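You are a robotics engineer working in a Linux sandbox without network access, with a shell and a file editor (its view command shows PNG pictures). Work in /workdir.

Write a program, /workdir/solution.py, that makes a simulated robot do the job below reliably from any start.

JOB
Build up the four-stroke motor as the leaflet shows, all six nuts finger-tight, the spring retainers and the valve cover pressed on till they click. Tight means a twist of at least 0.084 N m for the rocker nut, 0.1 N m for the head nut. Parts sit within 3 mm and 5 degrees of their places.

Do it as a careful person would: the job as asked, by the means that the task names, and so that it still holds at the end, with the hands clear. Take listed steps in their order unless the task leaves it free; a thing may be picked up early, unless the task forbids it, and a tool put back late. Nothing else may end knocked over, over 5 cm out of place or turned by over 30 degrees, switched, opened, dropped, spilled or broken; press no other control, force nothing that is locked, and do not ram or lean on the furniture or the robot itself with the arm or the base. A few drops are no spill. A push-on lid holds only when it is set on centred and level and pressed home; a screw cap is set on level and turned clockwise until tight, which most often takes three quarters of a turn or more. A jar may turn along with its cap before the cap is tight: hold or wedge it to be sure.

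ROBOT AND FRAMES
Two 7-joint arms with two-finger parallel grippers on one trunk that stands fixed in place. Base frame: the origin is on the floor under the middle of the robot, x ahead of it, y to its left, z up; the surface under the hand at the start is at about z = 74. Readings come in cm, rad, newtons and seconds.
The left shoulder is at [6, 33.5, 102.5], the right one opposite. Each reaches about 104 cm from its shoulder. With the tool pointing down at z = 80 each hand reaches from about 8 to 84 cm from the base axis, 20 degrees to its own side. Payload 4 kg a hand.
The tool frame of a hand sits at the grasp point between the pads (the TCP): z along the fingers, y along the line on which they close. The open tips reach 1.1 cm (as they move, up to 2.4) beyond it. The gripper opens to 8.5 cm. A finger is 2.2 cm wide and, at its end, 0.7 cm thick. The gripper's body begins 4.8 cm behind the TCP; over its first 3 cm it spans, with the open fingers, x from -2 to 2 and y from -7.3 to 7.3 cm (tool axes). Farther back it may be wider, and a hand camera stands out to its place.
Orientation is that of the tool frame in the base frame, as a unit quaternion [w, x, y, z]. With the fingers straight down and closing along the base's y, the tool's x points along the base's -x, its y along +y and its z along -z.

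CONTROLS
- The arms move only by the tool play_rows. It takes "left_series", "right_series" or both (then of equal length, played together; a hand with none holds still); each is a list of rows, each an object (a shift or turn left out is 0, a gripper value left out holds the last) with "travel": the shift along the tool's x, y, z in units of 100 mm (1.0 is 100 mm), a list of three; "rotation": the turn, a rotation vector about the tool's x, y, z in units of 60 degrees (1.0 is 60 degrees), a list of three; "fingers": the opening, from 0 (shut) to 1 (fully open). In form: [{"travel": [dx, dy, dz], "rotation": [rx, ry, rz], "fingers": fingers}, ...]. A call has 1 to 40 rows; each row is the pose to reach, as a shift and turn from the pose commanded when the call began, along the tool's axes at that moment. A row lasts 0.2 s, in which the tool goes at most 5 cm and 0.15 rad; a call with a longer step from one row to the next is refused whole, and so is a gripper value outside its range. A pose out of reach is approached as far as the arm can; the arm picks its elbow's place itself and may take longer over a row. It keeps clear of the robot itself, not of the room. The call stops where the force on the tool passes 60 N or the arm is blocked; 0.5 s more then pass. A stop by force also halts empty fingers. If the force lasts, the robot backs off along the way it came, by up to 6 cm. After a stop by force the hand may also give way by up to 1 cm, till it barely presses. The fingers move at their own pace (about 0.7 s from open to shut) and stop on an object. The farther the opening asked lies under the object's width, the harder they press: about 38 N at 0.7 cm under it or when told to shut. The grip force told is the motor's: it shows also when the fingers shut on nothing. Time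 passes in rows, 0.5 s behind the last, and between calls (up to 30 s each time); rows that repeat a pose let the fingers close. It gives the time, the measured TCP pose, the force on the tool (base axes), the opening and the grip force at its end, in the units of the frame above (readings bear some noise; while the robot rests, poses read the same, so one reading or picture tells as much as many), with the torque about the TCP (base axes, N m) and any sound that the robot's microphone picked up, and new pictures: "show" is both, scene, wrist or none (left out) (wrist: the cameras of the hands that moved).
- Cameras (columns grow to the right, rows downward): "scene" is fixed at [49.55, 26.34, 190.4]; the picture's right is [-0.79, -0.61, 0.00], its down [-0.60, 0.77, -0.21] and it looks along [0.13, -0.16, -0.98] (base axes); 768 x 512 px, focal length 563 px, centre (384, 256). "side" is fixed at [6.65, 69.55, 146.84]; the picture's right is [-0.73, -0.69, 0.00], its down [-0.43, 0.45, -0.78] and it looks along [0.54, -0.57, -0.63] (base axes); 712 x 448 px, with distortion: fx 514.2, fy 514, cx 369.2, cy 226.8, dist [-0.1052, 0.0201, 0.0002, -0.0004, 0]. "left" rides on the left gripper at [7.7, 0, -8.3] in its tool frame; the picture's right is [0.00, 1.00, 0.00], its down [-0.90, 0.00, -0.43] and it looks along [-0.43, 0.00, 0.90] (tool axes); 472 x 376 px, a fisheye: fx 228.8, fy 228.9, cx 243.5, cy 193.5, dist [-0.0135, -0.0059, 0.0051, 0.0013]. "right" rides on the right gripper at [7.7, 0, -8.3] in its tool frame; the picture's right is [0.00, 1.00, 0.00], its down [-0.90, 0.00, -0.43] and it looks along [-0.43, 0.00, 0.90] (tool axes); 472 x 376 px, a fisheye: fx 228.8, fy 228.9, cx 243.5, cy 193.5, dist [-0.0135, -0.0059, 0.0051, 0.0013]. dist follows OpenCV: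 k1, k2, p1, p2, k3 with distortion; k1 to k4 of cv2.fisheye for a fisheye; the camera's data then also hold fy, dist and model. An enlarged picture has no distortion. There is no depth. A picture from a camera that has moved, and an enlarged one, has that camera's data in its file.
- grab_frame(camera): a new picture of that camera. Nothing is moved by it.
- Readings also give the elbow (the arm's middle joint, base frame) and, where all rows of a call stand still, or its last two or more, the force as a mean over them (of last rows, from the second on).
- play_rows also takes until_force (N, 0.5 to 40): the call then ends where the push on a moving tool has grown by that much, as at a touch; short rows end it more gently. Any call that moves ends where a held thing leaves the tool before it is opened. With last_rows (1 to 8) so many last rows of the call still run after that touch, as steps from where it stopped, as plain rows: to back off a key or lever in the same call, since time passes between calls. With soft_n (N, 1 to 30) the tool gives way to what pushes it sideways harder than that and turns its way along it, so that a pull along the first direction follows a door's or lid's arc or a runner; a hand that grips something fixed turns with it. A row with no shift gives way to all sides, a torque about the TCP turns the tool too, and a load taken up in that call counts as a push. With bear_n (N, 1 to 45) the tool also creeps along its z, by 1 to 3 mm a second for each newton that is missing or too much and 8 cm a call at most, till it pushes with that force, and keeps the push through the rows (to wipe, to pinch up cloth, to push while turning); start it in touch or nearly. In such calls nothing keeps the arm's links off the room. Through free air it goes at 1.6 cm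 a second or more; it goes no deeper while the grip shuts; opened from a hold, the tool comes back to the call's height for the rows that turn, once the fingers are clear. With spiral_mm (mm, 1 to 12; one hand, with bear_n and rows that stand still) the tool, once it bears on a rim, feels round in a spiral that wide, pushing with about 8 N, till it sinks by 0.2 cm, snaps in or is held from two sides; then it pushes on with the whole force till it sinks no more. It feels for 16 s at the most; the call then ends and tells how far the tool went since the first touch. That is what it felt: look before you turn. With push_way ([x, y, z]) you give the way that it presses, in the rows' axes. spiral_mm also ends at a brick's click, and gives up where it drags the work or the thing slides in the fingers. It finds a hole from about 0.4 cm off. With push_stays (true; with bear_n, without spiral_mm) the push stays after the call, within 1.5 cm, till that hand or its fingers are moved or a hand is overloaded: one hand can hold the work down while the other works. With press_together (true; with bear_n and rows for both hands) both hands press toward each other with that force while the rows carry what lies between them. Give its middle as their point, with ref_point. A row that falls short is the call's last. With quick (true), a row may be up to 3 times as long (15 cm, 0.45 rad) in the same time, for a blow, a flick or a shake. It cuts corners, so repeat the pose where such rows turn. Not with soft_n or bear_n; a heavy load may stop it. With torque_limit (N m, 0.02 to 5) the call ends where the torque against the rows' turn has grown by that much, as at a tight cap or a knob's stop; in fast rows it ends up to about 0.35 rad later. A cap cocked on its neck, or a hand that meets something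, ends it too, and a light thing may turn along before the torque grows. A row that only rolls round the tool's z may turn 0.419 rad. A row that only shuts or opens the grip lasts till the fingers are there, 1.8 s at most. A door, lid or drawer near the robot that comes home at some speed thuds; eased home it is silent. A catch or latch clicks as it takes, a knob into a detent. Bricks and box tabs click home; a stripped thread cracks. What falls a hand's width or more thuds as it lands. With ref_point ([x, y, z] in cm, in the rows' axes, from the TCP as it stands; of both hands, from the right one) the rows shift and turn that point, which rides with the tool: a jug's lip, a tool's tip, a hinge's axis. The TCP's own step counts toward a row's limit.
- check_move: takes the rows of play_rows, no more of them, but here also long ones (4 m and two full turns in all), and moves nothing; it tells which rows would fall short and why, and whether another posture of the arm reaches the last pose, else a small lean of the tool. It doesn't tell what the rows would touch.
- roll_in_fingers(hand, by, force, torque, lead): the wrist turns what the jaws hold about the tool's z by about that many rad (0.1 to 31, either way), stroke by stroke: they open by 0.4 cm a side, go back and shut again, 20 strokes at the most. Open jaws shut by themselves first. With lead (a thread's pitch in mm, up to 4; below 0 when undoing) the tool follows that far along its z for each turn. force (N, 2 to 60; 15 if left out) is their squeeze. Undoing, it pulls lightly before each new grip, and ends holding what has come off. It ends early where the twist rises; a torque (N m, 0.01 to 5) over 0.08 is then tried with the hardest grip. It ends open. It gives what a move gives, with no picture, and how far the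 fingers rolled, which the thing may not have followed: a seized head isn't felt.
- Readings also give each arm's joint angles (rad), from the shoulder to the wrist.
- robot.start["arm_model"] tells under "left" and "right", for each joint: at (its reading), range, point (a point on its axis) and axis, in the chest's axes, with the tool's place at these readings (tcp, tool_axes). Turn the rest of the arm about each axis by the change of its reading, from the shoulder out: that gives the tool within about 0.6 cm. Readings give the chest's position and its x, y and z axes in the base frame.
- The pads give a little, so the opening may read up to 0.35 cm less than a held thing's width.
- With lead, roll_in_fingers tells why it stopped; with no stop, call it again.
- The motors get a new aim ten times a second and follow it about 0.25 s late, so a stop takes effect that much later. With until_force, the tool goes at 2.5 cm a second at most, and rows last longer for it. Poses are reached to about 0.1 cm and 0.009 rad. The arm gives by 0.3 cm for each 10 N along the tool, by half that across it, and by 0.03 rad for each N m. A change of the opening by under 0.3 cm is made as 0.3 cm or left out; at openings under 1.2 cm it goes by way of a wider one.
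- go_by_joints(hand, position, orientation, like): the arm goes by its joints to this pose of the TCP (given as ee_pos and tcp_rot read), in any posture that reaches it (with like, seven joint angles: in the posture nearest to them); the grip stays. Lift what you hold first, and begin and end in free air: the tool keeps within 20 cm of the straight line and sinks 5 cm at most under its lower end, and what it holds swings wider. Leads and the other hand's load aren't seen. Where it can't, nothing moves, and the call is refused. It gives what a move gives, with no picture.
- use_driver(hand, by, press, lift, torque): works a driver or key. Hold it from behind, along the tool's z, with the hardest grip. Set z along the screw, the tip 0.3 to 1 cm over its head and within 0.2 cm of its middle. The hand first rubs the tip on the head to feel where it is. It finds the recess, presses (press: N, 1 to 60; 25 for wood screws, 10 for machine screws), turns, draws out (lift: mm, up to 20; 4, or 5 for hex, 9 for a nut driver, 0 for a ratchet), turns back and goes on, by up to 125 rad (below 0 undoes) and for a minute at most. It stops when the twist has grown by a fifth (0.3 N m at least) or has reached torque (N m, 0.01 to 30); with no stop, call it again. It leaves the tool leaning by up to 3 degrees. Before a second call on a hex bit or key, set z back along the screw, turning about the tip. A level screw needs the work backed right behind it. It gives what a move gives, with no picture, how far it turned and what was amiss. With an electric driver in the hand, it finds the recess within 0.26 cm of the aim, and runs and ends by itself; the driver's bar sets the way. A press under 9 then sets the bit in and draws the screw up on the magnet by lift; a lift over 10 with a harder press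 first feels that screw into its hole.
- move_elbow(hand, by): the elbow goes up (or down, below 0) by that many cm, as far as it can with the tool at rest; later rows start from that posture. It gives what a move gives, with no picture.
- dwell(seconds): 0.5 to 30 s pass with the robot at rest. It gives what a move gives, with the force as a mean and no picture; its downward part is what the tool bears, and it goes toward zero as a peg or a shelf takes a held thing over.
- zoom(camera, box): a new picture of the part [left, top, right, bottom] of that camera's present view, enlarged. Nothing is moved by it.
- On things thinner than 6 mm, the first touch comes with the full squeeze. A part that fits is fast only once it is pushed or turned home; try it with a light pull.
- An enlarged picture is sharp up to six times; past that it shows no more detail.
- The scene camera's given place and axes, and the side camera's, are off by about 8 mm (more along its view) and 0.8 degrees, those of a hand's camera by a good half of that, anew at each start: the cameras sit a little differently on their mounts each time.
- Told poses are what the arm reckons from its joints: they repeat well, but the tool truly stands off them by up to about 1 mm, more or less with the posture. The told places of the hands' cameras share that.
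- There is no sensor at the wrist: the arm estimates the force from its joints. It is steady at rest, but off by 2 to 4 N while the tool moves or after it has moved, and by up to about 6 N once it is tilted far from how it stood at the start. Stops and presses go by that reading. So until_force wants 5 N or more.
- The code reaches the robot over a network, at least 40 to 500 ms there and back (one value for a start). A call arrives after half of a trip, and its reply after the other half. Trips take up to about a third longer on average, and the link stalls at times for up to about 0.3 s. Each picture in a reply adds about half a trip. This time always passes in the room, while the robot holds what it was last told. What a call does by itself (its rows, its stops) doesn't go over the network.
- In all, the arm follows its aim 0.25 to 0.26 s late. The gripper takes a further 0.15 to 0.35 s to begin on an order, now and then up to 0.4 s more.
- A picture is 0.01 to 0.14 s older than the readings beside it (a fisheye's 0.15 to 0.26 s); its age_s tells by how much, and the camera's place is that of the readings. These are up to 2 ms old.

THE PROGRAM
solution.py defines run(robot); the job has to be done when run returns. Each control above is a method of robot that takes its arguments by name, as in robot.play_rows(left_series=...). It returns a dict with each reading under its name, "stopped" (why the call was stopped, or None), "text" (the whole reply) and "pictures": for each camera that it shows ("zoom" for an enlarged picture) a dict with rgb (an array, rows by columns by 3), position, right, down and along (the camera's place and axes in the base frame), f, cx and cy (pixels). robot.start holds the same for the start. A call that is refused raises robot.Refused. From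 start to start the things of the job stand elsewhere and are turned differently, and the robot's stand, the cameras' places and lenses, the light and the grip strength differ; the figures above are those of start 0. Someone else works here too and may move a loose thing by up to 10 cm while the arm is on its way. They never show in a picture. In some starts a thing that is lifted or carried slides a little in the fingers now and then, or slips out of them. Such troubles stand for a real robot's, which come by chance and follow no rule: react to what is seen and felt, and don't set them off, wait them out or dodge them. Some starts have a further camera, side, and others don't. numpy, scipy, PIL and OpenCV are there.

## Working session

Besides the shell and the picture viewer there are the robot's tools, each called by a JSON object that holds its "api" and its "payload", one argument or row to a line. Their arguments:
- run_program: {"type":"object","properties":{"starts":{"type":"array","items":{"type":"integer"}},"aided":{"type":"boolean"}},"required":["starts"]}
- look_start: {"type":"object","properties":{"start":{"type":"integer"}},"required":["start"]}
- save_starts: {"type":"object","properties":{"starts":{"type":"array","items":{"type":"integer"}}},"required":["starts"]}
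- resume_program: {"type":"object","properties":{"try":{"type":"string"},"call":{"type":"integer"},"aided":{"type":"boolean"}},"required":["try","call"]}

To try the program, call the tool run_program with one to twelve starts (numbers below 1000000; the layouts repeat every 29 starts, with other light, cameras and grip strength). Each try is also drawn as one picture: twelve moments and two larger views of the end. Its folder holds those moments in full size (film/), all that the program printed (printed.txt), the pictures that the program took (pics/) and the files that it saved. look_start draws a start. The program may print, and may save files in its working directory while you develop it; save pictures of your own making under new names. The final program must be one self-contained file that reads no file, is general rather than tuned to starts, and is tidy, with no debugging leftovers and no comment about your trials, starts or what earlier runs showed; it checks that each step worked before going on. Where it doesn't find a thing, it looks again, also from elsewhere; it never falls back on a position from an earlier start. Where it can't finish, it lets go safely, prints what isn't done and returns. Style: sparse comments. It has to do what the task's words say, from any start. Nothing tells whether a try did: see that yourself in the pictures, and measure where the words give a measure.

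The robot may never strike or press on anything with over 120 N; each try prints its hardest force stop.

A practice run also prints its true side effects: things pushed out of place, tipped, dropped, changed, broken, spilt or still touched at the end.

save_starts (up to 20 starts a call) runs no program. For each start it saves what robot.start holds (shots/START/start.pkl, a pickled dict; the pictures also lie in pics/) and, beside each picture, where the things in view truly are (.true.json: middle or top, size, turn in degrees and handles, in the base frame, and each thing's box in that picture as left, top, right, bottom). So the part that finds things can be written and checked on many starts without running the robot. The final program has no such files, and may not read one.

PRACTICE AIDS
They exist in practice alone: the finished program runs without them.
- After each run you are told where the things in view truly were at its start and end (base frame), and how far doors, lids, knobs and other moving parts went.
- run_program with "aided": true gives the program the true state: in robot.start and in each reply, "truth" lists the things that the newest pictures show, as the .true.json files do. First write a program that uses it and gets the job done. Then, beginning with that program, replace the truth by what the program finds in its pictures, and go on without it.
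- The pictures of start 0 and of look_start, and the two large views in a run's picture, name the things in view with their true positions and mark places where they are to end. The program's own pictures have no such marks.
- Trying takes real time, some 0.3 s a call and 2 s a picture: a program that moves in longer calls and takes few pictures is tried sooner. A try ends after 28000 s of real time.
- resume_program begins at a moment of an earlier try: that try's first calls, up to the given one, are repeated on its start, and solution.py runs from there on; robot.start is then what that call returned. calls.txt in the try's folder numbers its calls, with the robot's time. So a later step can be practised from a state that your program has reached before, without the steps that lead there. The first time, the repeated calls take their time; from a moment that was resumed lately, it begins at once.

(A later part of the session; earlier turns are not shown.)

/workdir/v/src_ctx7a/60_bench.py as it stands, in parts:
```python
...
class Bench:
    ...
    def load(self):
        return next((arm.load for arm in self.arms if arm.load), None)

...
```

```bash
cd /workdir; cat src/20_view.py src/25_fit.py src/27_detect.py; cat dev/lay.py dev/dry.sh; ls dev
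```

```text
# ---------------------------------------------------------------- pictures

class View:
    """A pinhole picture with its camera's pose."""

    def __init__(self, rgb, pose, f, centre, tool=None, width=8.5):
        self.rgb, self.pose, self.f, self.centre = rgb, pose, f, np.array(centre, float)
        self.tool, self.width, self.size = tool, width, vec(*rgb.shape[1::-1])

    def pixel(self, points):
        local = (np.asarray(points, float) - self.pose.p) @ self.pose.R
        return self.f * local[..., :2] / np.maximum(local[..., 2:], 0.1) + self.centre

    def on_level(self, pixels, z):
        flat_ray = (np.asarray(pixels, float) - self.centre) / self.f
        ray = np.concatenate([flat_ray, np.ones_like(flat_ray[..., :1])], axis=-1) @ self.pose.R.T
        return self.pose.p + ray * (z - self.pose.p[2]) / np.minimum(ray[..., 2:], -1e-3)

    def shows(self, pixels, border=3):
        return np.all((pixels >= border) & (pixels <= self.size - 1 - border), axis=-1)

    def scale(self, point):
        """Pixels to a cm at this point."""
        return self.f / np.maximum((point - self.pose.p) @ self.pose.R[:, 2], 0.1)

    def sideways(self, points, normals):
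        """The way in which each point must move to shift its pixel along the normal."""
        local = (points - self.pose.p) @ self.pose.R
        return np.column_stack([normals, -np.sum(normals * local[:, :2], axis=1) / local[:, 2]]) @ self.pose.R.T

    @cached_property
    def smooth(self):
        """The picture, evened out, in hundredths."""
        return np.int16(cv2.GaussianBlur(100 * np.sqrt(self.rgb * np.float32(255)), (0, 0), 0.9))

    @cached_property
    def trend(self):
        """The run of the edges at each pixel, as a doubled angle, in hundredths."""
        gx, gy = (cv2.Sobel(self.smooth, cv2.CV_32F, dx, 1 - dx, scale=1 / 800) for dx in (1, 0))
        xx, yy, xy = (np.einsum("ijk,ijk->ij", a, b) for a, b in ((gx, gx), (gy, gy), (gx, gy)))
        doubled = np.dstack([xx - yy, 2 * xy]) / (xx + yy + 12)[..., None]
        return np.int16(np.round(100 * cv2.GaussianBlur(doubled, (0, 0), 0.8)))

    def tint(self):
        """Red over green and green over blue, as logarithms, taken from those of the table's wood."""
        light = np.log(cv2.GaussianBlur(self.rgb.astype(np.float32), (0, 0), 1.2) + 6)
        tint = light[..., :2] - light[..., 1:]
        some = tint[::4, ::4].reshape(-1, 2)
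        counts, reds, yellows = np.histogram2d(*some.T, bins=40, range=((0.1, 0.5), (0.15, 0.7)))
        i, j = np.unravel_index(ndimage.gaussian_filter(counts, 1.5).argmax(), counts.shape)
        wood = some[(np.abs(some - (reds[i], yellows[j])) < (0.06, 0.1)).all(axis=1)]
        return tint - (np.median(wood, axis=0) if len(wood) else np.float32((0.25, 0.35)))

    @cached_property
    def masks(self):
        red, green = cv2.split(self.tint())
        warm, yellow = red + green, green - red
        wood = ((np.abs(yellow) < 0.06) | (warm > 0.2) & (np.abs(yellow) < 0.14)) & (warm > -0.2)
        sigma = 0.25 * self.scale(self.on_level(self.size / 2, TABLE))
        local = cv2.GaussianBlur(np.clip(yellow, -0.06, 0.06), (0, 0), min(sigma, 12))
        pale = (local > 0.024) & (yellow < 0.14) & (np.abs(warm) < 0.25)
        light = cv2.GaussianBlur(self.rgb[..., 0], (0, 0), 1.2)
        dark, glaring = light < 0.3 * np.percentile(light[::4, ::4], 70), light > 235
        foreign = (warm < -0.3) & (green < -0.17) | (red > 0.45) | dark & (warm < -0.1) | (yellow > 0.2) & (warm > 0.1) & ~glaring
        masks = {"grey": (yellow < -0.06) & (red < 0.15) & (warm > -0.8), "blue": (yellow < -0.18) & (warm < -0.65),
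                 "brass": (yellow > 0.15) & (red > -0.35), "green": (yellow > 0.25) & (red < -0.35), "red": red > 0.45,
                 "pale": pale, "wood": wood, "foreign": foreign, "crisp": np.hypot(*cv2.split(self.trend)) > 65}
        return {name: np.packbits(mask, axis=1) for name, mask in masks.items()}

    def mask(self, name):
        return np.unpackbits(self.masks[name], axis=1, count=self.rgb.shape[1]).view(bool)

    def cover(self, things, margin=0.0):
        """The pixels that these (shape, pose) take up."""
        mask = np.zeros(self.rgb.shape[:2], np.uint8)
        for shape, pose in things:
            thickness = int(2 * margin * min(self.scale(pose(shape.centre)), 200))
            for body in shape.bodies:
                hull = cv2.convexHull(np.clip(self.pixel(pose(body)), -9000, 9000).round().astype(np.int32))
                cv2.fillConvexPoly(mask, hull, 1)
                if thickness:
                    cv2.polylines(mask, [hull], True, 1, thickness)
        return mask > 0

    @property
    def hand(self):
        return finger_shape(round(self.width, 1)), self.tool

    @staticmethod
    def sample(image, pixels):
        shape = pixels.shape[:-1]
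        u = pixels.reshape(-1, 2).astype(np.float32)
        count = len(u)
        u = np.pad(u, ((0, -count % 1024 if count else 1024), (0, 0))).reshape(-1, 1024, 2)
        out = cv2.remap(image, u[..., 0], u[..., 1], cv2.INTER_LINEAR, borderMode=cv2.BORDER_REPLICATE)
        return out.reshape(-1, image.shape[2])[:count].reshape(*shape, image.shape[2]) / np.float32(100)

    def project(self, points, tangents):
        pixels = self.pixel(points)
        along = unit(self.pixel(points + 0.01 * tangents) - pixels)
        return pixels, np.stack([-along[..., 1], along[..., 0]], axis=-1)

    def edge_offsets(self, pixels, normals, reach):
        """How far along each normal the best edge lies, and how strong it is."""
        steps = np.arange(-reach - 1.5, reach + 1.51, 0.5)
        profile = self.sample(self.smooth, pixels[:, None] + steps[:, None] * normals[:, None])
        slope = np.linalg.norm(profile[:, 3:] - profile[:, :-3], axis=2) / 1.5
        steps = steps[:-3] + 0.75
        inner = slope[:, 1:-1]
        peak = (inner >= slope[:, 2:]) & (inner > slope[:, :-2])
        merit = peak * np.sqrt(inner) * np.exp(-0.5 * (steps[1:-1] / reach) ** 2)
        k, i = merit.argmax(axis=1) + 1, np.arange(len(pixels))
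        a, b, c = slope[i, k - 1], slope[i, k], slope[i, k + 1]
        return steps[k] + 0.25 * (a - c) / np.minimum(a - 2 * b + c, -1e-6), b * (merit.max(axis=1) > 0)


def merge(tiles, centre, half):
    """One picture, looking straight down, from tiles that were taken at the same pose."""
    eye = tiles[0].pose.p
    f = float(np.mean([t.f for t in tiles]))
    per_cm = f / (eye[2] - TABLE)
    size = int(2 * half * per_cm)
    axes = np.column_stack([-EY, -EX, -UP])
    middle = size / 2 - per_cm * ((centre - eye) @ axes)[:2]
    whole = View(np.zeros((size, size, 3), np.uint8), Pose(eye, axes), f, middle, tiles[0].tool, tiles[0].width)
    corners = np.float32([(0, 0), (size, 0), (size, size), (0, size)])
    total, weight = np.zeros((size, size, 3), np.float32), np.zeros((size, size), np.float32)
    for tile in tiles:
        warp = cv2.getPerspectiveTransform(np.float32(tile.pixel(whole.on_level(corners, TABLE))), corners)
        inside = np.minimum.outer(*(np.minimum(np.arange(n), np.arange(n)[::-1]) for n in tile.rgb.shape[:2]))
        colour, share = (cv2.warpPerspective(np.float32(image), warp, (size, size))
                         for image in (tile.rgb, np.clip((inside - 1) / 30, 0, 1) ** 2))
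        both = (share > 0.05) & (weight > 0.05)
        if both.sum() > 200:
            colour *= np.median((total[both] / weight[both, None] + 1) / (colour[both] + 1), axis=0)
        total += colour * share[..., None]
        weight += share
    whole.rgb = np.uint8(np.minimum(total / np.maximum(weight, 1e-6)[..., None], 255))
    return whole


# ---------------------------------------------------------------- finding shapes in pictures

def visible(view, shape, pose, screens=(), most=2000):
    """The shape's edges that the view shows, as points, pixels and normals. Screens: (shape, pose) in the way."""
    points, tangents = shape.outline(pose.inv()(view.pose.p), most)
    points, tangents = pose(points), tangents @ pose.R.T
    pixels, normals = view.project(points, tangents)
    keep = view.shows(pixels) & (np.abs(np.sum(tangents * unit(points - view.pose.p), axis=1)) < 0.97)
    for other, place in screens:
        keep &= ~other.hides(place.inv()(points), place.inv()(view.pose.p), 0.04)
    return points[keep], pixels[keep], normals[keep]


def fit(sights, pose, slack, axes=np.eye(3), reach=0.4, pivot=None, prior=None):
    """Draws a pose onto the edges of sights (view, shape, screens); slack is its likely error along and about the axes."""
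    prior = prior or pose
    pivot = sights[0][1].centre if pivot is None else pivot
    stiffness = np.maximum(slack, 1e-4) ** -2.0
    finest = 2.5 / sights[0][0].scale(pose(sights[0][1].centre))
    for span in [*np.geomspace(max(reach, finest), finest, 5), finest]:
        centre, rows, offsets, weights = pose(pivot), [], [], []
        for view, shape, screens in sights:
            points, pixels, normals = visible(view, shape, pose, screens)
            found, strength = view.edge_offsets(pixels, normals, span * view.scale(pose(shape.centre)))
            way = view.sideways(points, normals)
            rows.append(np.hstack([way @ axes, np.cross(points - centre, way) @ axes]))
            offsets.append(found / view.scale(points))
            weights.append(strength / (strength + 3))
        rows, offsets, weights = map(np.concatenate, (rows, offsets, weights))
        drift = np.concatenate([(centre - prior(pivot)) @ axes, rotvec(pose.R @ prior.R.T) @ axes])
        step = np.zeros(6)
        for scale in span * vec(1, 0.6, 0.4, 0.4):
            w = weights / (1 + ((offsets - rows @ step) / scale) ** 2) ** 2 * 30 / (weights.sum() + 10) / (0.015 + span / 5) ** 2
            step = np.linalg.solve(rows.T * w @ rows + np.diag(stiffness), rows.T @ (w * offsets) - stiffness * drift)
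        pose = pose.turned(turn(axes @ step[3:]), centre).moved(axes @ step[:3])
    return pose


def agreement(view, shape, pose, screens=()):
    """How well the shape's edges are matched, from 0 to 1, and how many of them are in sight."""
    _, pixels, normals = visible(view, shape, pose, screens)
    if len(pixels) < 8:
        return 0.0, len(pixels)
    grain = max(1.0, 0.025 * view.scale(pose.p))
    bearing = normals @ (1, 1j)
    trend = view.sample(view.trend, pixels[:, None] + grain * vec(-1, 0, 1)[:, None] * normals[:, None]) @ (1, 1j)
    return float(np.mean((trend * bearing.conj()[:, None] ** 2).real.max(axis=1))), len(pixels)


def search(view, shape, poses, radius, grain, screens=(), pivot=None):
    """Slides each of the poses about within the radius; gives (score, pose), best first."""
    pivot = shape.centre if pivot is None else pivot
    per_cm = view.scale(poses[0](pivot))
    stride = max(1, int(grain * per_cm))
    trend = cv2.GaussianBlur(view.trend, (0, 0), 0.8 * np.sqrt(stride ** 2 - 0.9))[::stride, ::stride]
    trend = (trend / np.float32(100)).view(np.complex64)[..., 0]
    n = int(np.ceil(radius * per_cm / stride))
    windows = np.lib.stride_tricks.sliding_window_view(np.pad(trend, n), (2 * n + 1, 2 * n + 1))
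    found = []
    for pose in poses:
        _, pixels, normals = visible(view, shape, pose, screens, 300)
        if len(pixels) < 8:
            continue
        u, v = np.minimum(np.round(pixels / stride).astype(int), np.array(trend.shape[::-1]) - 1).T
        score = np.tensordot(np.complex64(normals @ (1, -1j)) ** 2, windows[v, u], 1).real / (len(pixels) + 20)
        shift = (np.array(np.unravel_index(score.argmax(), score.shape))[::-1] - n) * stride
        centre = pose(pivot)
        found.append((float(score.max()), pose.moved(view.on_level(view.pixel(centre) + shift, centre[2]) - centre)))
    return sorted(found, key=lambda item: -item[0])


ON_TABLE = vec(0.5, 0.5, 0.01, 0.002, 0.002, 0.2)


def spots(view, kind, taken):
    """Places on the table where a patch of the kind's colour and size lies amid wood, with their merit."""
    height = TABLE + kind.resting(kind.laid_out)(kind.shape.centre)[2]
    r = kind.size * view.f / (view.pose.p[2] - height)
    shrink = max(1, int(r / 4))

    def blurred(mask, sigma):
        return ndimage.gaussian_filter(cv2.blur(np.float32(mask), (shrink, shrink))[::shrink, ::shrink], sigma * r / shrink)

    patch = blurred(view.mask(kind.colour) & ~taken, 0.6)
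    merit = patch * blurred(view.mask("wood") & ~taken, 1.6) / (blurred(~taken, 1.6) + 0.01)
    merit *= np.minimum(1, blurred(view.mask("crisp") & ~taken, 1.0) * r / 4)
    peaks = np.argwhere((patch == ndimage.maximum_filter(patch, int(2 * r / shrink) + 1)) & (merit > 0.08))
    inner = [np.clip(np.min([u, v, len(patch) - v, patch.shape[1] - u]) * shrink / r, 0.3, 1) for v, u in peaks]
    return [(merit[v, u] * share, view.on_level(vec(u, v) * shrink, height)) for (v, u), share in zip(peaks, inner)]


def rating(view, part, screens):
    """How well edges and colour bear the part out in this view, from 0 to 1."""
    inside, hidden = view.cover([part.body]), view.cover(screens, 0.1)
    around = view.cover([part.body], 0.8) & ~view.cover([part.body], 0.3) & ~hidden
    colour = view.mask(part.kind.colour)
    share, halo = (colour[mask].sum() / (mask.sum() + 1) for mask in (inside & ~hidden, around))
    return agreement(view, *part.body, screens)[0] * np.interp(share, (0, 0.3), (0.55, 1)) * (1 - 0.7 * halo)


def in_sight(view, part, screens):
    whole = len(part.kind.shape.outline(part.pose.inv()(view.pose.p))[0])
    return len(visible(view, *part.body, screens)[0]) / whole


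def judge(part, views, screens):
    """Refines the part's pose on all views that show it, and rates it."""
    shares = np.array([in_sight(view, part, screens + [view.hand]) for view in views])
    best = [i for i in np.argsort(-shares)[:3] if shares[i] > max(0.3, 0.6 * shares.max())]
    sights = [(views[i], part.kind.shape, screens + [views[i].hand]) for i in best]
    if sights:
        part.pose = fit(sights, part.pose, ON_TABLE, reach=0.3)
        own = [Part(part.kind, fit([sight], part.pose, vec(0.2, 0.2, 0.02, 0, 0, 0.01), reach=0.25)) for sight in sights]
        ratings = [rating(view, seen, hiding) for seen, (view, _, hiding) in zip(own, sights)]
        part.quality = float((np.mean(ratings) + max(ratings)) / 2 * min(1, 0.3 + shares.max()))
    return part


def candidates(views, kind, known, fallen=False):
    """All that might be a part of this kind on the table, apart from what is known."""
    screens = [part.body for part in known]
    offers = [(merit, spot, view) for view in views for merit, spot in spots(view, kind, view.cover(screens + [view.hand], 0.12))]
    grain, tried, found = np.clip(0.03 * kind.shape.radius, 0.07, 0.2), [], []
    for _, spot, view in sorted(offers, key=lambda offer: -offer[0]):
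        if len(tried) >= (24 if kind in LARGE else 3 * kind.count + 8) or kind in LARGE and any(part.quality > 0.6 for part in found):
            break
        if spot[0] > 95 or any(norm(spot - other) < 0.3 * kind.size + 0.3 for other in tried):
            continue
        tried.append(spot)
        near = [part.body for part in known if norm(part.centre - spot) < part.kind.shape.radius + kind.shape.radius + 6]
        showing = [v for v in views if v.shows(v.pixel(spot), -50)]
        for attitude in (kind.laid_out,) + kind.fallen * fallen:
            best = search(view, kind.shape, kind.guesses(spot, attitude, grain), 0.4 + 0.6 * kind.size, grain, near + [view.hand])
            best = [pose for score, pose in best if score > 0.07]
            turned_round = [pose for pose in best if norm(rotvec(pose.R.T @ best[0].R)) > 1.2]
            found += [judge(Part(kind, pose), showing, near) for pose in best[:1] + turned_round[:1]]
    return found


def best_outline(views, kind, guesses, slack):
    """The guess whose outline is best matched in all the views; a list of one or none."""
    def merit(pose):
        scores, counts = np.array([agreement(view, kind.shape, pose, [view.hand]) for view in views]).T
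        return scores @ counts / (counts.sum() + 50)

    fits = [fit([(view, kind.shape, [view.hand]) for view in views], pose, slack, reach=0.9) for pose in guesses]
    return [Part(kind, pose, 1.0) for pose in sorted(fits, key=merit)[-1:] if merit(pose) > 0.2]


def find_ball(views):
    grid = [Pose((x, y, TABLE + 10.4)) for x in (83, 89) for y in np.arange(-42, 43, 6)]
    offers = [offer for view in views for pose in grid if view.shows(view.pixel(pose.p), -40)
              for offer in search(view, BALL.shape, [pose], 3.5, 0.25, [view.hand])]
    return best_outline(views, BALL, [pose for _, pose in sorted(offers, key=lambda offer: -offer[0])[:4]], vec(1, 1, 0.3, 0, 0, 0))


def find_leaflets(views):
    """Each shows as a long, straight edge with wood before it and paper behind it."""
    feet = np.stack(np.meshgrid(np.arange(72, 88, 0.1), np.arange(-90, 80, 0.5), TABLE + 0.2, indexing="ij"), axis=-1)[:, :, 0]
    total, count = np.zeros((2, *feet.shape[:2]))
    for view in views:
        foreign, pixels = 100 * np.float32(view.mask("foreign"))[..., None], view.pixel(feet)
        before, behind = (view.sample(foreign, view.pixel(feet + shift))[..., 0] for shift in (-EX, vec(2, 0, 3.5)))
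        total += view.shows(pixels) * (behind - 2 * before - 0.55 - view.sample(view.trend, pixels)[..., 0])
        count += view.shows(pixels)
    merit, found = ndimage.uniform_filter1d(total / np.maximum(count, 1), 84, axis=1, mode="constant"), []
    for _ in range(LEAFLET.count):
        i, j = np.unravel_index(merit.argmax(), merit.shape)
        merit[:, max(0, j - 84):j + 84] = -9
        near = [view for view in views if abs(view.pose.p[1] - feet[i, j, 1]) < 50]
        guesses = [Pose(feet[i, j] + vec(0, y, -0.2)) for y in np.arange(-10.5, 11, 1.5)]
        found += best_outline(near, LEAFLET, guesses, vec(0.3, 1, 0, 0, 0, 0.002)) if near else []
    return found


def overlap(a, b):
    return any(p.kind.shape.hides(p.pose.inv()([q.centre - 3 * UP]), p.pose.inv()(q.centre + 4 * UP), 0.2)[0] for p, q in ((a, b), (b, a)))


def detect(views, wanted, known, doubts=(), fallen=False):
    """The best candidates for the wanted kinds; a kind is listed as often as it is wanted."""
    wanted, found = list(wanted), []
    for group in ([BLOCK], [HEAD], [GASKET], [COVER], [PLATE], [HOLDER, PEG_STAND], SMALL + (ROD,) * fallen):
        offers = [part for kind in group if kind in wanted for part in candidates(views, kind, known + found, fallen)]
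        for part in offers:
            part.quality -= 0.12 * sum(other.kind is part.kind and norm(other.centre - part.centre) < 1 for other in doubts)
        for part in sorted(offers, key=lambda part: -part.quality):
            if part.kind in wanted and part.quality > 0.25 and not any(overlap(part, other) for other in known + found):
                wanted.remove(part.kind)
                found.append(part)
    return found


import sys,time,os,zlib; sys.path.insert(0,'/workdir/dev')
from mv import *
from tr import truth
from PIL import Image
cv2.setNumThreads(1)
class FA(Arm):
    def __init__(s,side):
        s.load=None; s.side=side; s.sign=1 if side=='left' else -1; s.shoulder=vec(6,33.54*s.sign,102.5); s.mount=Pose((7.7,0,-8.3))
def where(n):
    for d in sorted(glob.glob('/workdir/runs/*_start*')):
        r,s=int(d.split('/')[-1][:3]),int(d.split('start')[-1])
        if r>=22 and s==n and any(120<int(f.split('survey')[-1][:-4])<160 for f in glob.glob(d+'/survey*.pkl') if f[-5].isdigit()): return r,s
def have(): return [n for n in range(29) if where(n)]
def views(n): return surveys(*where(n))
def blank():
    J=Job.__new__(Job); J.arms=[FA(s) for s in ('left','right')]; J.parts,J.doubts,J.stands,J.misses=[],[],[],[]; return J
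def lay(n,redo=''):
    f=f'/workdir/v/J{n}.pkl'; J=blank(); V=None
    if os.path.exists(f) and 'd' not in redo:
        P,J.clutter=pickle.load(open(f,'rb')); J.parts=[Part(KN[a],Pose(p,R),q) for a,p,R,q in P]
    else: V=views(n); J.photograph=lambda st:V; J.survey(); redo+='s'
    if 'c' in redo: J.clutter=clutter_map(V or views(n),J.parts)
    if redo: pickle.dump(([(p.kind.name,p.pose.p,p.pose.R,p.quality) for p in J.parts],J.clutter),open(f,'wb'))
    return J
def from_state(run,s,i):
    R=pickle.load(open(f'/workdir/runs/{run:03d}_start{s}/state{i}.pkl','rb')); J=blank()
    J.parts=[Part(KN[a], Pose(p, Rr), q, m) for a, p, Rr, q, m in R['parts']]
    J.clutter=np.float32(np.frombuffer(zlib.decompress(R['clutter']), np.uint8).reshape(300, 520) / 2); return J
def show(J):
    T=J.terrain(); return np.ascontiguousarray(cv2.applyColorMap(np.uint8(np.sqrt(T.layers[0]/3000)*255),cv2.COLORMAP_TURBO)[::-1,::-1,::-1][150:800,100:1500])
def report(n,J):
    T=truth(n%29); T=T.values() if isinstance(T,dict) else T; bad=[]
    for t in T:
        d,p=min(((norm(p.centre[:2]-t['centre'][:2]),p) for p in J.parts),key=lambda x:x[0])
        if d>.7 or p.kind.name.split()[-1] not in t['name']: bad.append((t['name'],t['centre'][:2],p.kind.name,round(d,1)))
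    return f"{n} {[p.pose.p[:2].round().tolist() for p in J.parts if p.kind in (BALL,LEAFLET)]} missing {[k.name for k in J.missing()]} bad {bad} low {[(p.kind.name,round(p.quality,2)) for p in J.parts if p.quality<.5]}"
def sheet(ns,f='v/a.png',cols=3,k=.45):
    ims=[cv2.putText(cv2.resize(show(lay(n)),None,fx=k,fy=k,interpolation=cv2.INTER_AREA),str(n),(5,int(630*k)),0,.7,(255,255,255),2) for n in ns]; ims+=[ims[0]*0]*(-len(ims)%cols)
    Image.fromarray(np.vstack([np.hstack(ims[i:i+cols]) for i in range(0,len(ims),cols)])).save(f)
if __name__=='__main__':
    for n in eval(sys.argv[1]): print(report(n,lay(n,sys.argv[2])),flush=True)
cd /workdir; python dev/dry.py "list(${1:-range(1,29)})[::2]" > v/l1.txt & python dev/dry.py "list(${1:-range(1,29)})[1::2]" > v/l2.txt; wait; sort -n v/l1.txt v/l2.txt
b.py
base0.py
c1.py
dbg.py
dry.py
dry.sh
e1.py
e10.py
e11.py
e12.py
e13.py
e14.py
e2.py
e20.py
e3.py
e4.py
e5.py
e6.py
e7.py
e8.py
e9.py
ed.py
fe.py
g1.py
g2.py
g3.py
lay.py
lg.sh
m1.py
m2.py
m3.py
m4.py
m5.py
m6.py
m7.py
m8.py
m9.py
mont.py
mos.py
mt.py
mv.py
o1.py
ov.py
p.py
skip.py
strip.py
sv.py
t1.py
t10.py
t11.py
t12.py
t13.py
t2.py
t3.py
t4.py
t5.py
t6.py
t7.py
t8.py
t9.py
tp.py
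vis0.py
x1.py
xb.py
```

```bash
cd /workdir; cat dev/lg.sh; cat dev/dry.py; for s in 32 38 46 57; do echo "== $s"; grep -n -m1 "did not get through" runs/032_start$s/log.txt | cut -c1-200; done
```

```text
#!/bin/bash
# lg.sh RUN START [from-step] [to-step] [v]
f=/workdir/runs/$(printf %03d $1)_start$2/log.txt
awk -v a=${3:--1} -v b=${4:-99} 'BEGIN{s=-1} /==== STEP/{s=$5} s>=a&&s<=b' $f | sed -E 's/stopped in row ([0-9]+) \((left|right) hand\): the force on the tool changed[^|]*/TOUCH\1/; s/ +/ /g; s/\[ /[/g' | if [ -z "$5" ]; then grep -v '\] \. [lr] '; else cat; fi | cut -c1-${W:-230}
from lay import *
def dry(J):
    out=[]; T=time.time()
    def tag(part,p): return f"{part.kind.name}({part.centre[0]:.0f},{part.centre[1]:.0f}){p.arm.side[0]}{'' if p.is_final else ' SH' if p.is_rough else ' UP'} c{p.cost:.0f} r{p.risk:.1f} g{part.kind.grips.index(p.grip)} s{slant(p.start@p.grasp):.0f}/{slant(p.goal@p.hold):.0f}"
    cur={}
    def take(part,p):
        if p.risk>2.4 or p.is_rough or p.cost>(7 if p.is_final else 17): out.append(tag(part,p))
        cur['p']=(part,p); 
        if part.kind is GASKET: J.stands.append(Part(GASKET_STAND,part.pose))
        return True
    def put_down(goal): cur['p'][0].pose=goal
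    def rake(part):
        s=choose_rake(J.arms,J.terrain(part),part)
        out.append(f"RAKE {part.kind.name}({part.centre[0]:.0f},{part.centre[1]:.0f}) {s and (s[2].round(1).tolist(), round(float(slant(s[1]))))}")
        if s: part.pose=part.pose.moved(s[2]*(1-.35/norm(s[2])))
        return bool(s)
    J.take,J.put_down,J.rake=take,put_down,rake; J.travel=J.sight=lambda *a:None
    for step in STEPS:
        if step.kind is HEAD: J.clear_around_block(); out.append('|')
        for place in step.places:
            try: yaw=J.fetch(step,place)
            except Trouble as e: out.append(f'FAIL {e} {[q.centre[:2].round().tolist() for q in J.all_of(step.kind)]}'); continue
            part=cur['p'][0]; part.pose=J.seat(step,place,yaw); part.mounted=True
    return out+['%.0fs'%(time.time()-T)]
if __name__=='__main__':
    for n in eval(sys.argv[1]): print(n,'; '.join(dry(lay(n))),flush=True)
== 32
888:[950 2030s] TROUBLE Trouble('the right arm did not get through') ['attempt', 'fetch', 'take', 'travel', 'travel', 'follow']
== 38
810:[812 2178s] TROUBLE Trouble('the right arm did not get through') ['attempt', 'fetch', 'shift', 'take', 'travel', 'follow']
== 46
750:[769 1772s] TROUBLE Trouble('the right arm did not get through') ['attempt', 'fetch', 'take', 'travel', 'travel', 'follow']
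== 57
899:<run_path>.Trouble: the right arm did not get through
```

```bash
cd /workdir; for s in 32 38 46 57; do echo "== $s"; n=$(grep -n -m1 "did not get through" runs/032_start$s/log.txt | cut -d: -f1); sed -n "$((n-7)),$((n))p" runs/032_start$s/log.txt | cut -c1-330; done
```

```text
== 32
[945 2023s]    . r 1  g2.5 [47.77 -0.42 76.69] e [ 0.04  0.07 -0.03] F [-2.   0.8  2.4] M0.32 w 2.52 0.0 q7 -0.9 
[946 2025s]    . r 6   [47.73 -0.45 79.71] e [-0.01  0.03  0.02] F [-0.1 -1.1 -0.7] M-0.01 w 2.52 0.1 q7 -0.9 
[947 2026s]    . dwell [47.73 -0.44 79.69] e [-0.01  0.04  0.  ] 
[947 2026s] TAKE rocker nut [46.   -0.   74.94] q0.70 left final cost 1.2 risk 0.0 grip 0 slant 2 2 forced 0 roll 0.1 -2.3
[948 2029s]    . r 21   [ 47.63  -0.47 105.06] e [ 7.63 45.53 -0.94] F [-0.4 -0.3 -1.3] M0.20 w 2.52 0.0 q7 -1.1 right hand out of reach, approached as far as the arm can: row 7 (row 7: joint 6 at its end (1 is at the shoulder); short by 1.0 cm and 0.0 rad)
[949 2030s]    . r 15   [ 47.65  -0.47 105.27] e [ 7.65 45.53 -0.73] F [-0.2 -0.7 -1.8] M0.12 w 2.52 0.0 q7 -1.1 right hand out of reach, approached as far as the arm can: row 1 (row 1: joint 6 at its end (1 is at the shoulder); short by 0.7 cm and 0.017 rad)
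[950 2030s]    . r 15   [ 47.62  -0.48 105.36] e [ 7.62 45.52 -0.64] F [-0.7 -0.9 -1.6] M0.05 w 2.52 0.2 q7 -1.1 right hand out of reach, approached as far as the arm can: row 1 (row 1: joint 6 at its end (1 is at the shoulder); short by 0.6 cm and 0.017 rad)
[950 2030s] TROUBLE Trouble('the right arm did not get through') ['attempt', 'fetch', 'take', 'travel', 'travel', 'follow']
== 38
[807 2165s] ==== STEP 16 rocker nut (1.9, 0.0) real 3422
[807 2165s] TAKE rocker nut [ 46.   -22.    74.65] q0.82 right UP cost 15.1 risk 0.0 grip 1 slant 45 45 forced 0 roll -0.4 -2.5
[808 2170s]    . l 16   [ 39.99  45.93 105.99] e [-0.01 -0.07 -0.01] F [ 1.   0.  -1.8] M0.10 w 2.11 0.1 q7 0.4 
[809 2172s]    . dwell [ 39.98  45.95 105.99] e [-0.02 -0.05 -0.01] 
[810 2176s]    . r 25  g2.5 [ 44.91 -22.68 106.06] e [-0.6  -2.37 26.93] F [-2.  -1.5  0.1] M0.37 w 2.52 0.0 q7 0.4 right hand out of reach, approached as far as the arm can: row 16 (row 16: joint 1, 6 at its end (1 is at the shoulder); short by 0.7 cm and 0.052 rad)
[811 2177s]    . r 10  g2.5 [ 44.89 -22.69 106.06] e [-0.62 -2.38 26.93] F [-2.7 -1.7  0.1] M0.50 w 2.52 0.1 q7 0.4 right hand out of reach, approached as far as the arm can: row 1 (row 1: joint 1, 6 at its end (1 is at the shoulder); short by 0.8 cm and 0.052 rad)
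[812 2178s]    . r 10  g2.5 [ 44.89 -22.69 106.08] e [-0.62 -2.38 26.95] F [-2.9 -2.  -0.3] M0.50 w 2.52 0.0 q7 0.4 right hand out of reach, approached as far as the arm can: row 1 (row 1: joint 1, 6 at its end (1 is at the shoulder); short by 0.8 cm and 0.035 rad)
[812 2178s] TROUBLE Trouble('the right arm did not get through') ['attempt', 'fetch', 'shift', 'take', 'travel', 'follow']
== 46
[764 1764s]    . r 1  g2.5 [47.78 -0.52 76.6 ] e [ 0.08 -0.07 -0.05] F [ 0.2  0.2 -1. ] M-0.07 w 2.53 0.1 q7 -0.9 
[765 1766s]    . r 7   [47.76 -0.53 79.72] e [ 0.07 -0.07  0.03] F [ 1.3  0.6 -2.1] M0.04 w 2.53 0.0 q7 -0.9 
[766 1767s]    . dwell [47.75 -0.53 79.7 ] e [ 0.06 -0.07  0.01] 
[766 1767s] TAKE rocker nut [46.   -0.   74.94] q0.75 left final cost 0.8 risk 0.0 grip 0 slant 0 0 forced 0 roll 0.1 -2.0
[767 1769s]    . r 21   [ 47.86  -0.58 103.99] e [ 7.86 45.42 -2.01] F [ 1.7 -1.  -1.2] M-0.13 w 2.53 0.1 q7 -1.1 right hand out of reach, approached as far as the arm can: row 7 (row 7: joint 6 at its end (1 is at the shoulder); short by 2.0 cm and 0.017 rad)
[768 1770s]    . r 16   [ 47.69  -0.59 103.72] e [ 7.69 45.41 -2.28] F [-0.3  0.3 -0.5] M-0.15 w 2.53 0.0 q7 -1.0 right hand out of reach, approached as far as the arm can: row 2 (row 2: joint 6 at its end (1 is at the shoulder); short by 2.2 cm and 0.0 rad)
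[769 1772s]    . r 16   [ 47.82  -0.55 104.28] e [ 7.82 45.45 -1.72] F [ 0.4  0.1 -0.8] M-0.12 w 2.53 0.0 q7 -1.1 right hand out of reach, approached as far as the arm can: row 2 (row 2: joint 6 at its end (1 is at the shoulder); short by 1.8 cm and 0.017 rad)
[769 1772s] TROUBLE Trouble('the right arm did not get through') ['attempt', 'fetch', 'take', 'travel', 'travel', 'follow']
== 57
    try: return old(s, step, place)
                ~~~^^^^^^^^^^^^^^^^
  File "solution.py", line 1863, in mount
    if not self.persist(self.attempt, step, place):
           ~~~~~~~~~~~~^^^^^^^^^^^^^^^^^^^^^^^^^^^
  File "solution.py", line 1858, in persist
    raise Trouble(reason)
<run_path>.Trouble: the right arm did not get through
```

```bash
cd /workdir; ls runs/032_start57 | head -50 | tr '\n' ' '; sed -n 100,104p runs/032_start57/calls.txt | cut -c1-300; grep -n "out of reach" runs/032_start57/log.txt | head -5 | cut -c1-330; python - <<'E'
import pickle,numpy as np
s=pickle.load(open('/workdir/shots/0/start.pkl','rb'))
for side in ('left','right'):
    m=s['arm_model'][side]
    for k,v in m.items(): print(side,k,np.round(v,3).tolist())
E
```

```text
calls.txt film film.png log.txt meta.pkl pics printed.txt solution.py state0.pkl state1.pkl state10.pkl state11.pkl state12.pkl state13.pkl state14.pkl state15.pkl state16.pkl state17.pkl state2.pkl state3.pkl state4.pkl state5.pkl state6.pkl state7.pkl state8.pkl state9.pkl survey133.pkl survey207.pkl survey244.pkl survey718.pkl 100 76.4 s zoom
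101 76.5 s zoom
102 78.4 s play_rows
103 79.5 s dwell
104 80.5 s dwell
866:[984 2009s]    . r 8  g8.5 [ 78.93 -14.08 106.08] e [-0.07 -4.08  0.08] F [-0.7  0.   0.8] M0.04 w 8.53 0.0 q7 -0.7 right hand out of reach, approached as far as the arm can: row 5 (row 5: joint 1 at its end (1 is at the shoulder); short by 0.5 cm and 0.0 rad)
867:[985 2010s]    . r 4  g8.5 [ 78.98 -13.93 105.96] e [-0.02 -3.93 -0.04] F [ 0.2 -1.  -0.5] M0.13 w 8.53 0.1 q7 -0.7 right hand out of reach, approached as far as the arm can: row 1 (row 1: joint 1 at its end (1 is at the shoulder); short by 0.4 cm and 0.0 rad)
868:[986 2011s]    . r 4  g8.5 [ 78.89 -13.84 106.07] e [-0.11 -3.84  0.07] F [ 0.6 -1.6 -0.9] M0.16 w 8.53 0.0 q7 -0.7 right hand out of reach, approached as far as the arm can: row 2 (row 2: joint 1 at its end (1 is at the shoulder); short by 3.8 cm and 0.0 rad)
873:[990 2015s]    . r 6   [ 78.91 -13.9  106.64] e [ 0.02 -0.06 -2.43] F [0.4 1.1 0.7] M0.12 w 8.53 0.0 q7 -0.7 right hand out of reach, approached as far as the arm can: row 2 (row 2: joint 1 at its end (1 is at the shoulder); short by 0.6 cm and 0.0 rad)
874:[991 2016s]    . r 6   [ 78.84 -14.11 106.74] e [-0.05 -0.27 -2.33] F [-0.4 -0.1  0.6] M0.21 w 8.53 0.1 q7 -0.7 right hand out of reach, approached as far as the arm can: row 2 (row 2: joint 1 at its end (1 is at the shoulder); short by 0.5 cm and 0.017 rad)
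left at [-0.006, 0.29, -0.615, 1.376, 0.165, 1.527, 2.544]
left range [[-3.054, 3.054], [-2.199, 2.199], [-3.054, 3.054], [0.035, 2.531], [-3.054, 3.054], [-2.042, 2.042], [-3.054, 3.054]]
left point [[6.0, 33.0, -12.84], [6.0, 33.54, 0.0], [12.0, 34.21, 20.16], [17.66, 33.72, 40.43], [34.53, 21.5, 39.63], [43.28, 15.54, 39.17], [43.28, 15.52, 22.43]]
left axis [[0.0, 0.0, -1.0], [-0.006, 1.0, 0.0], [0.286, 0.002, 0.958], [0.548, 0.82, -0.165], [0.826, -0.561, -0.043], [0.562, 0.827, -0.0], [0.0, -0.0, -1.0]]Traceback (most recent call last):
  File "<stdin>", line 5, in <module>
    return _wrapfunc(a, 'round', decimals=decimals, out=out)
    return _wrapit(obj, method, *args, **kwds)
    result = getattr(arr, method)(*args, **kwds)
numpy._core._exceptions._UFuncOutputCastingError: Cannot cast ufunc 'multiply' output from dtype('float64') to dtype('bool') with casting rule 'same_kind'
```

```bash
cd /workdir; grep -h "out of reach" runs/032_start*/log.txt | sed -E 's/.*\(row [0-9]+: //; s/; short.*//' | sort | uniq -c; for s in 29 32 34 36 38 41 42 46 48 51 54 57; do echo "$s $(grep -c 'out of reach' runs/032_start$s/log.txt) $(grep -m1 'out of reach' runs/032_start$s/log.txt | cut -c1-60)"; done; n=$(grep -n -m1 "out of reach" runs/032_start57/log.txt | cut -d: -f1); sed -n "$((n-14)),$((n+2))p" runs/032_start57/log.txt | cut -c1-200
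```

```text
     24 joint 1 at its end (1 is at the shoulder)
      3 joint 1, 6 at its end (1 is at the shoulder)
     30 joint 6 at its end (1 is at the shoulder)
    240 joint 6, 7 at its end (1 is at the shoulder)
     65 joint 7 at its end (1 is at the shoulder)
29 0 
32 37 [948 2029s]    . r 21   [ 47.63  -0.47 105.06] e [ 7.63 45.5
34 232 [398 846s]    . r 3 {'torque_limit': 0.15}  [65.8  -3.27 89.
36 0 
38 15 [810 2176s]    . r 25  g2.5 [ 44.91 -22.68 106.06] e [-0.6  
41 0 
42 0 
46 15 [767 1769s]    . r 21   [ 47.86  -0.58 103.99] e [ 7.86 45.4
48 51 [774 2095s]    . l 3 {'torque_limit': 0.15}  [66.92 13.8  93
51 0 
54 0 
57 12 [984 2009s]    . r 8  g8.5 [ 78.93 -14.08 106.08] e [-0.07 -
[942 1983s]    . r 8  g8.5 [ 43.96 -27.98 106.02] e [-0.04  0.02  0.02] F [ 1.3 -1.2  0.9] M0.06 w 8.53 0.1 q7 -0.4 
[943 1984s]    . dwell [ 43.96 -28.01 106.02] e [-0.04 -0.01  0.02] 
[948 1987s]    . r 8  g8.5 [ 43.94 -10.02 105.99] e [-0.06 -0.02 -0.01] F [ 0.2 -0.7  1.8] M0.18 w 8.53 0.0 q7 -0.9 
[949 1988s]    . dwell [ 43.94 -10.02 105.98] e [-0.06 -0.02 -0.02] 
[954 1990s]    . r 7  g8.5 [ 57.99 -10.03 106.  ] e [-0.01 -0.03  0.  ] F [ 0.7 -0.2  0.6] M0.18 w 8.53 0.0 q7 -0.8 
[955 1992s]    . dwell [ 57.97 -10.03 106.01] e [-0.03 -0.03  0.01] 
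[960 1994s]    . r 8  g8.5 [ 57.99 -28.01 106.01] e [-0.01 -0.01  0.01] F [-0.4 -1.1 -0.5] M0.25 w 8.53 0.1 q7 -0.6 
[961 1995s]    . dwell [ 57.99 -27.99 106.02] e [-0.01  0.01  0.02] 
[966 1998s]    . r 8  g8.5 [ 57.99 -46.02 105.95] e [-0.01 -0.02 -0.05] F [ 0.9 -0.8 -0.2] M0.14 w 8.53 0.1 q7 -0.2 
[967 1999s]    . dwell [ 57.99 -46.   105.96] e [-0.01  0.   -0.04] 
[972 2002s]    . r 9  g8.5 [ 78.96 -46.02 106.06] e [-0.04 -0.02  0.06] F [ 0.2  0.5 -0.2] M-0.01 w 8.53 0.1 q7 -0.2 
[973 2003s]    . dwell [ 78.95 -46.   106.08] e [-0.05  0.    0.08] 
[978 2006s]    . r 8  g8.5 [ 78.97 -27.96 105.99] e [-0.03  0.04 -0.01] F [-0.1  0.5 -0.5] M0.31 w 8.53 0.0 q7 -0.5 
[979 2007s]    . dwell [ 78.98 -27.98 106.02] e [-0.02  0.02  0.02] 
[984 2009s]    . r 8  g8.5 [ 78.93 -14.08 106.08] e [-0.07 -4.08  0.08] F [-0.7  0.   0.8] M0.04 w 8.53 0.0 q7 -0.7 right hand out of reach, approached as far as the arm can: row 5 (row 5: joint 1 at 
[985 2010s]    . r 4  g8.5 [ 78.98 -13.93 105.96] e [-0.02 -3.93 -0.04] F [ 0.2 -1.  -0.5] M0.13 w 8.53 0.1 q7 -0.7 right hand out of reach, approached as far as the arm can: row 1 (row 1: joint 1 at 
[986 2011s]    . r 4  g8.5 [ 78.89 -13.84 106.07] e [-0.11 -3.84  0.07] F [ 0.6 -1.6 -0.9] M0.16 w 8.53 0.0 q7 -0.7 right hand out of reach, approached as far as the arm can: row 2 (row 2: joint 1 at 
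```

```bash
cd /workdir; n=$(grep -n -m1 "out of reach" runs/032_start34/log.txt | cut -d: -f1); sed -n "$((n-32)),$((n+3))p" runs/032_start34/log.txt | sed -E 's/stopped in row ([0-9]+) \((left|right) hand\): /S\1 /; s/ +/ /g' | cut -c1-190
```

```text
[366 720s] STARTED 0.09698504344662373
[367 723s] . r 1 g2.0 [65.85 -3.03 90.2 ] e [-0.06 0.06 -0.32] F [ 0.5 -1.3 -0.2] M0.14 w 2.04 0.0 q7 -2.3 
[368 728s] . r 13 [65.81 -3.27 90.13] e [ 0.01 -0.07 -0.07] F [ 0.4 -0.1 0.9] M0.05 w 2.04 0.0 q7 1.7 
[369 730s] . r 1 g1.1 [65.82 -3.27 90.16] e [ 0.02 -0.07 -0.04] F [ 0.8 -0.5 0.9] M0.13 w 1.28 17.7 q7 1.7 
[370 735s] . r 13 {'torque_limit': 0.15} [65.82 -3.24 90.08] e [ 0.02 -0.04 -0.03] F [ 0.1 -2.9 0.1] M0.13 w 1.32 17.8 q7 -2.3 
[371 736s] . r 1 g2.0 [65.82 -3.24 90.09] e [ 0.02 -0.04 -0.02] F [ 0.4 -2.2 0.1] M0.11 w 2.04 0.0 q7 -2.3 
[372 742s] . r 16 [65.81 -3.3 90.08] e [ 0.03 -0.08 -0.03] F [ 0.4 -0.8 0.2] M0.13 w 2.04 0.1 q7 2.3 
[373 744s] . r 1 g1.1 [65.8 -3.26 90.08] e [ 0.02 -0.04 -0.03] F [ 0.2 -0.8 -0.8] M0.13 w 1.28 17.9 q7 2.3 
[374 750s] . r 15 {'torque_limit': 0.15} [65.8 -3.24 89.99] e [ 0.02 -0.02 -0.02] F [ 1.5 -0.1 0.9] M0.12 w 1.28 17.7 q7 -2.3 
[375 752s] . r 1 g2.0 [65.8 -3.23 90. ] e [ 0.02 -0.01 -0.01] F [1.1 0.3 0.8] M0.12 w 2.04 0.0 q7 -2.3 
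[376 758s] . r 16 [65.8 -3.32 90.02] e [ 0.02 -0.07 0.01] F [ 2.1 0.3 -0.1] M0.15 w 2.04 0.2 q7 2.3 
[377 759s] . r 1 g1.1 [65.78 -3.26 90.03] e [ 0. -0.01 0.02] F [0.3 1.2 1. ] M0.04 w 1.28 18.2 q7 2.3 
[378 768s] . r 15 {'torque_limit': 0.15} [65.83 -3.25 89.95] e [ 0.05 -0. 0.05] F [ 0. -0.1 0.9] M0.15 w 1.28 17.8 q7 -2.0 S15 the torque grew by the amount asked; RESYNC
[379 770s] . r 1 g2.0 [65.83 -3.25 89.95] e [0. 0. 0.] F [ 0.4 -0.1 0.9] M0.13 w 2.04 0.0 q7 -2.0 
[380 775s] . r 13 [65.73 -3.26 89.87] e [-0.05 -0. -0.04] F [-0.6 0.9 -0.5] M0.10 w 2.04 0.0 q7 1.6 
[381 776s] . r 1 g1.1 [65.79 -3.24 89.92] e [0.01 0.02 0.01] F [ 1.3 3.2 -0.1] M0.16 w 1.28 17.9 q7 1.6 
[382 782s] . r 13 {'torque_limit': 0.15} [65.8 -3.26 89.84] e [ 0.02 -0. 0.02] F [0.7 0.1 1.2] M0.16 w 1.28 17.9 q7 -2.3 
[383 783s] . r 1 g2.0 [65.8 -3.26 89.85] e [ 0.02 -0. 0.03] F [0.3 0.7 0.8] M0.14 w 2.04 0.0 q7 -2.3 
[384 789s] . r 16 [65.76 -3.27 89.79] e [-0.03 -0.02 -0.03] F [ 1.3 -1.8 0.5] M0.07 w 2.04 0.0 q7 2.4 
[385 791s] . r 1 g1.1 [65.76 -3.24 89.81] e [-0.03 0.01 -0.01] F [ 1.2 -1.7 0.9] M0.08 w 1.28 17.0 q7 2.4 
[386 800s] . r 15 {'torque_limit': 0.15} [65.82 -3.27 89.75] e [ 0.03 -0.02 0.03] F [-0.6 -1.6 -0.4] M0.03 w 1.28 17.5 q7 -2.3 
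[387 802s] . r 1 g2.0 [65.82 -3.27 89.76] e [ 0.03 -0.02 0.04] F [-1.2 -0.4 0.1] M0.01 w 2.04 0.1 q7 -2.3 
[388 808s] . r 16 [65.81 -3.29 89.76] e [ 0.02 -0.05 0.04] F [-0.6 -1.3 0.6] M0.06 w 2.04 0.0 q7 2.4 
[389 810s] . r 1 g1.1 [65.8 -3.23 89.76] e [0.01 0.01 0.04] F [-0.2 -1.8 0. ] M0.06 w 1.32 17.9 q7 2.4 
[390 816s] . r 15 {'torque_limit': 0.15} [65.81 -3.25 89.64] e [ 0.02 -0.01 0.03] F [ 1.1 -0.2 0.4] M0.04 w 1.32 18.0 q7 -2.4 
[391 818s] . r 1 g2.0 [65.81 -3.25 89.64] e [ 0.02 -0.01 0.03] F [0.2 0.3 0.4] M0.05 w 2.04 0.0 q7 -2.4 
[392 824s] . r 16 [65.8 -3.18 89.65] e [0.01 0.05 0.04] F [-0.8 0.2 -0.4] M0.03 w 2.04 0.0 q7 2.4 
[393 826s] . r 1 g1.1 [65.79 -3.22 89.64] e [0. 0.01 0.03] F [ 0.1 0.3 -0.6] M0.16 w 1.28 18.5 q7 2.4 
[394 833s] . r 15 {'torque_limit': 0.15} [65.81 -3.3 89.57] e [ 0.02 -0.07 0.06] F [-0.2 0.2 0.8] M-0.01 w 1.44 19.9 q7 -2.3 
[395 835s] . r 1 g2.0 [65.79 -3.28 89.56] e [ 0. -0.05 0.05] F [-1.1 0.4 0.8] M0.04 w 1.96 0.0 q7 -2.3 
[396 842s] . r 17 [65.82 -3.28 89.6 ] e [ 0.03 -0.06 0. ] F [ 0.5 0.1 -0.9] M0.04 w 1.96 0.0 q7 2.8 
[397 844s] . r 1 g1.1 [65.82 -3.27 89.62] e [ 0.03 -0.05 0.02] F [ 0.8 0.1 -0.6] M-0.01 w 1.44 20.5 q7 2.8 
[398 846s] . r 3 {'torque_limit': 0.15} [65.8 -3.27 89.63] e [ 0.01 -0.05 0.02] F [1.4 0. 0.6] M0.07 w 1.32 20.5 q7 3.1 right hand out of reach, approached as far as the arm can: row 3 (row 
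[399 847s] . r 1 g2.0 [65.79 -3.27 89.63] e [-0.01 0. 0. ] F [0.2 0.1 0.4] M0.12 w 2.04 0.2 q7 3.1 
[400 850s] . r 16 [65.76 -3.25 89.56] e [-0.05 0.01 -0.04] F [1.3 0.3 2.2] M-0.09 w 2.04 0.0 q7 3.1 right hand out of reach, approached as far as the arm can: row 2 (row 2: joint 7 at its en
[401 851s] . r 16 [65.76 -3.25 89.57] e [-0.05 0.01 -0.03] F [-0.3 -0.7 1.3] M0.02 w 2.04 0.0 q7 3.1 right hand out of reach, approached as far as the arm can: row 2 (row 2: joint 7 at its e
```

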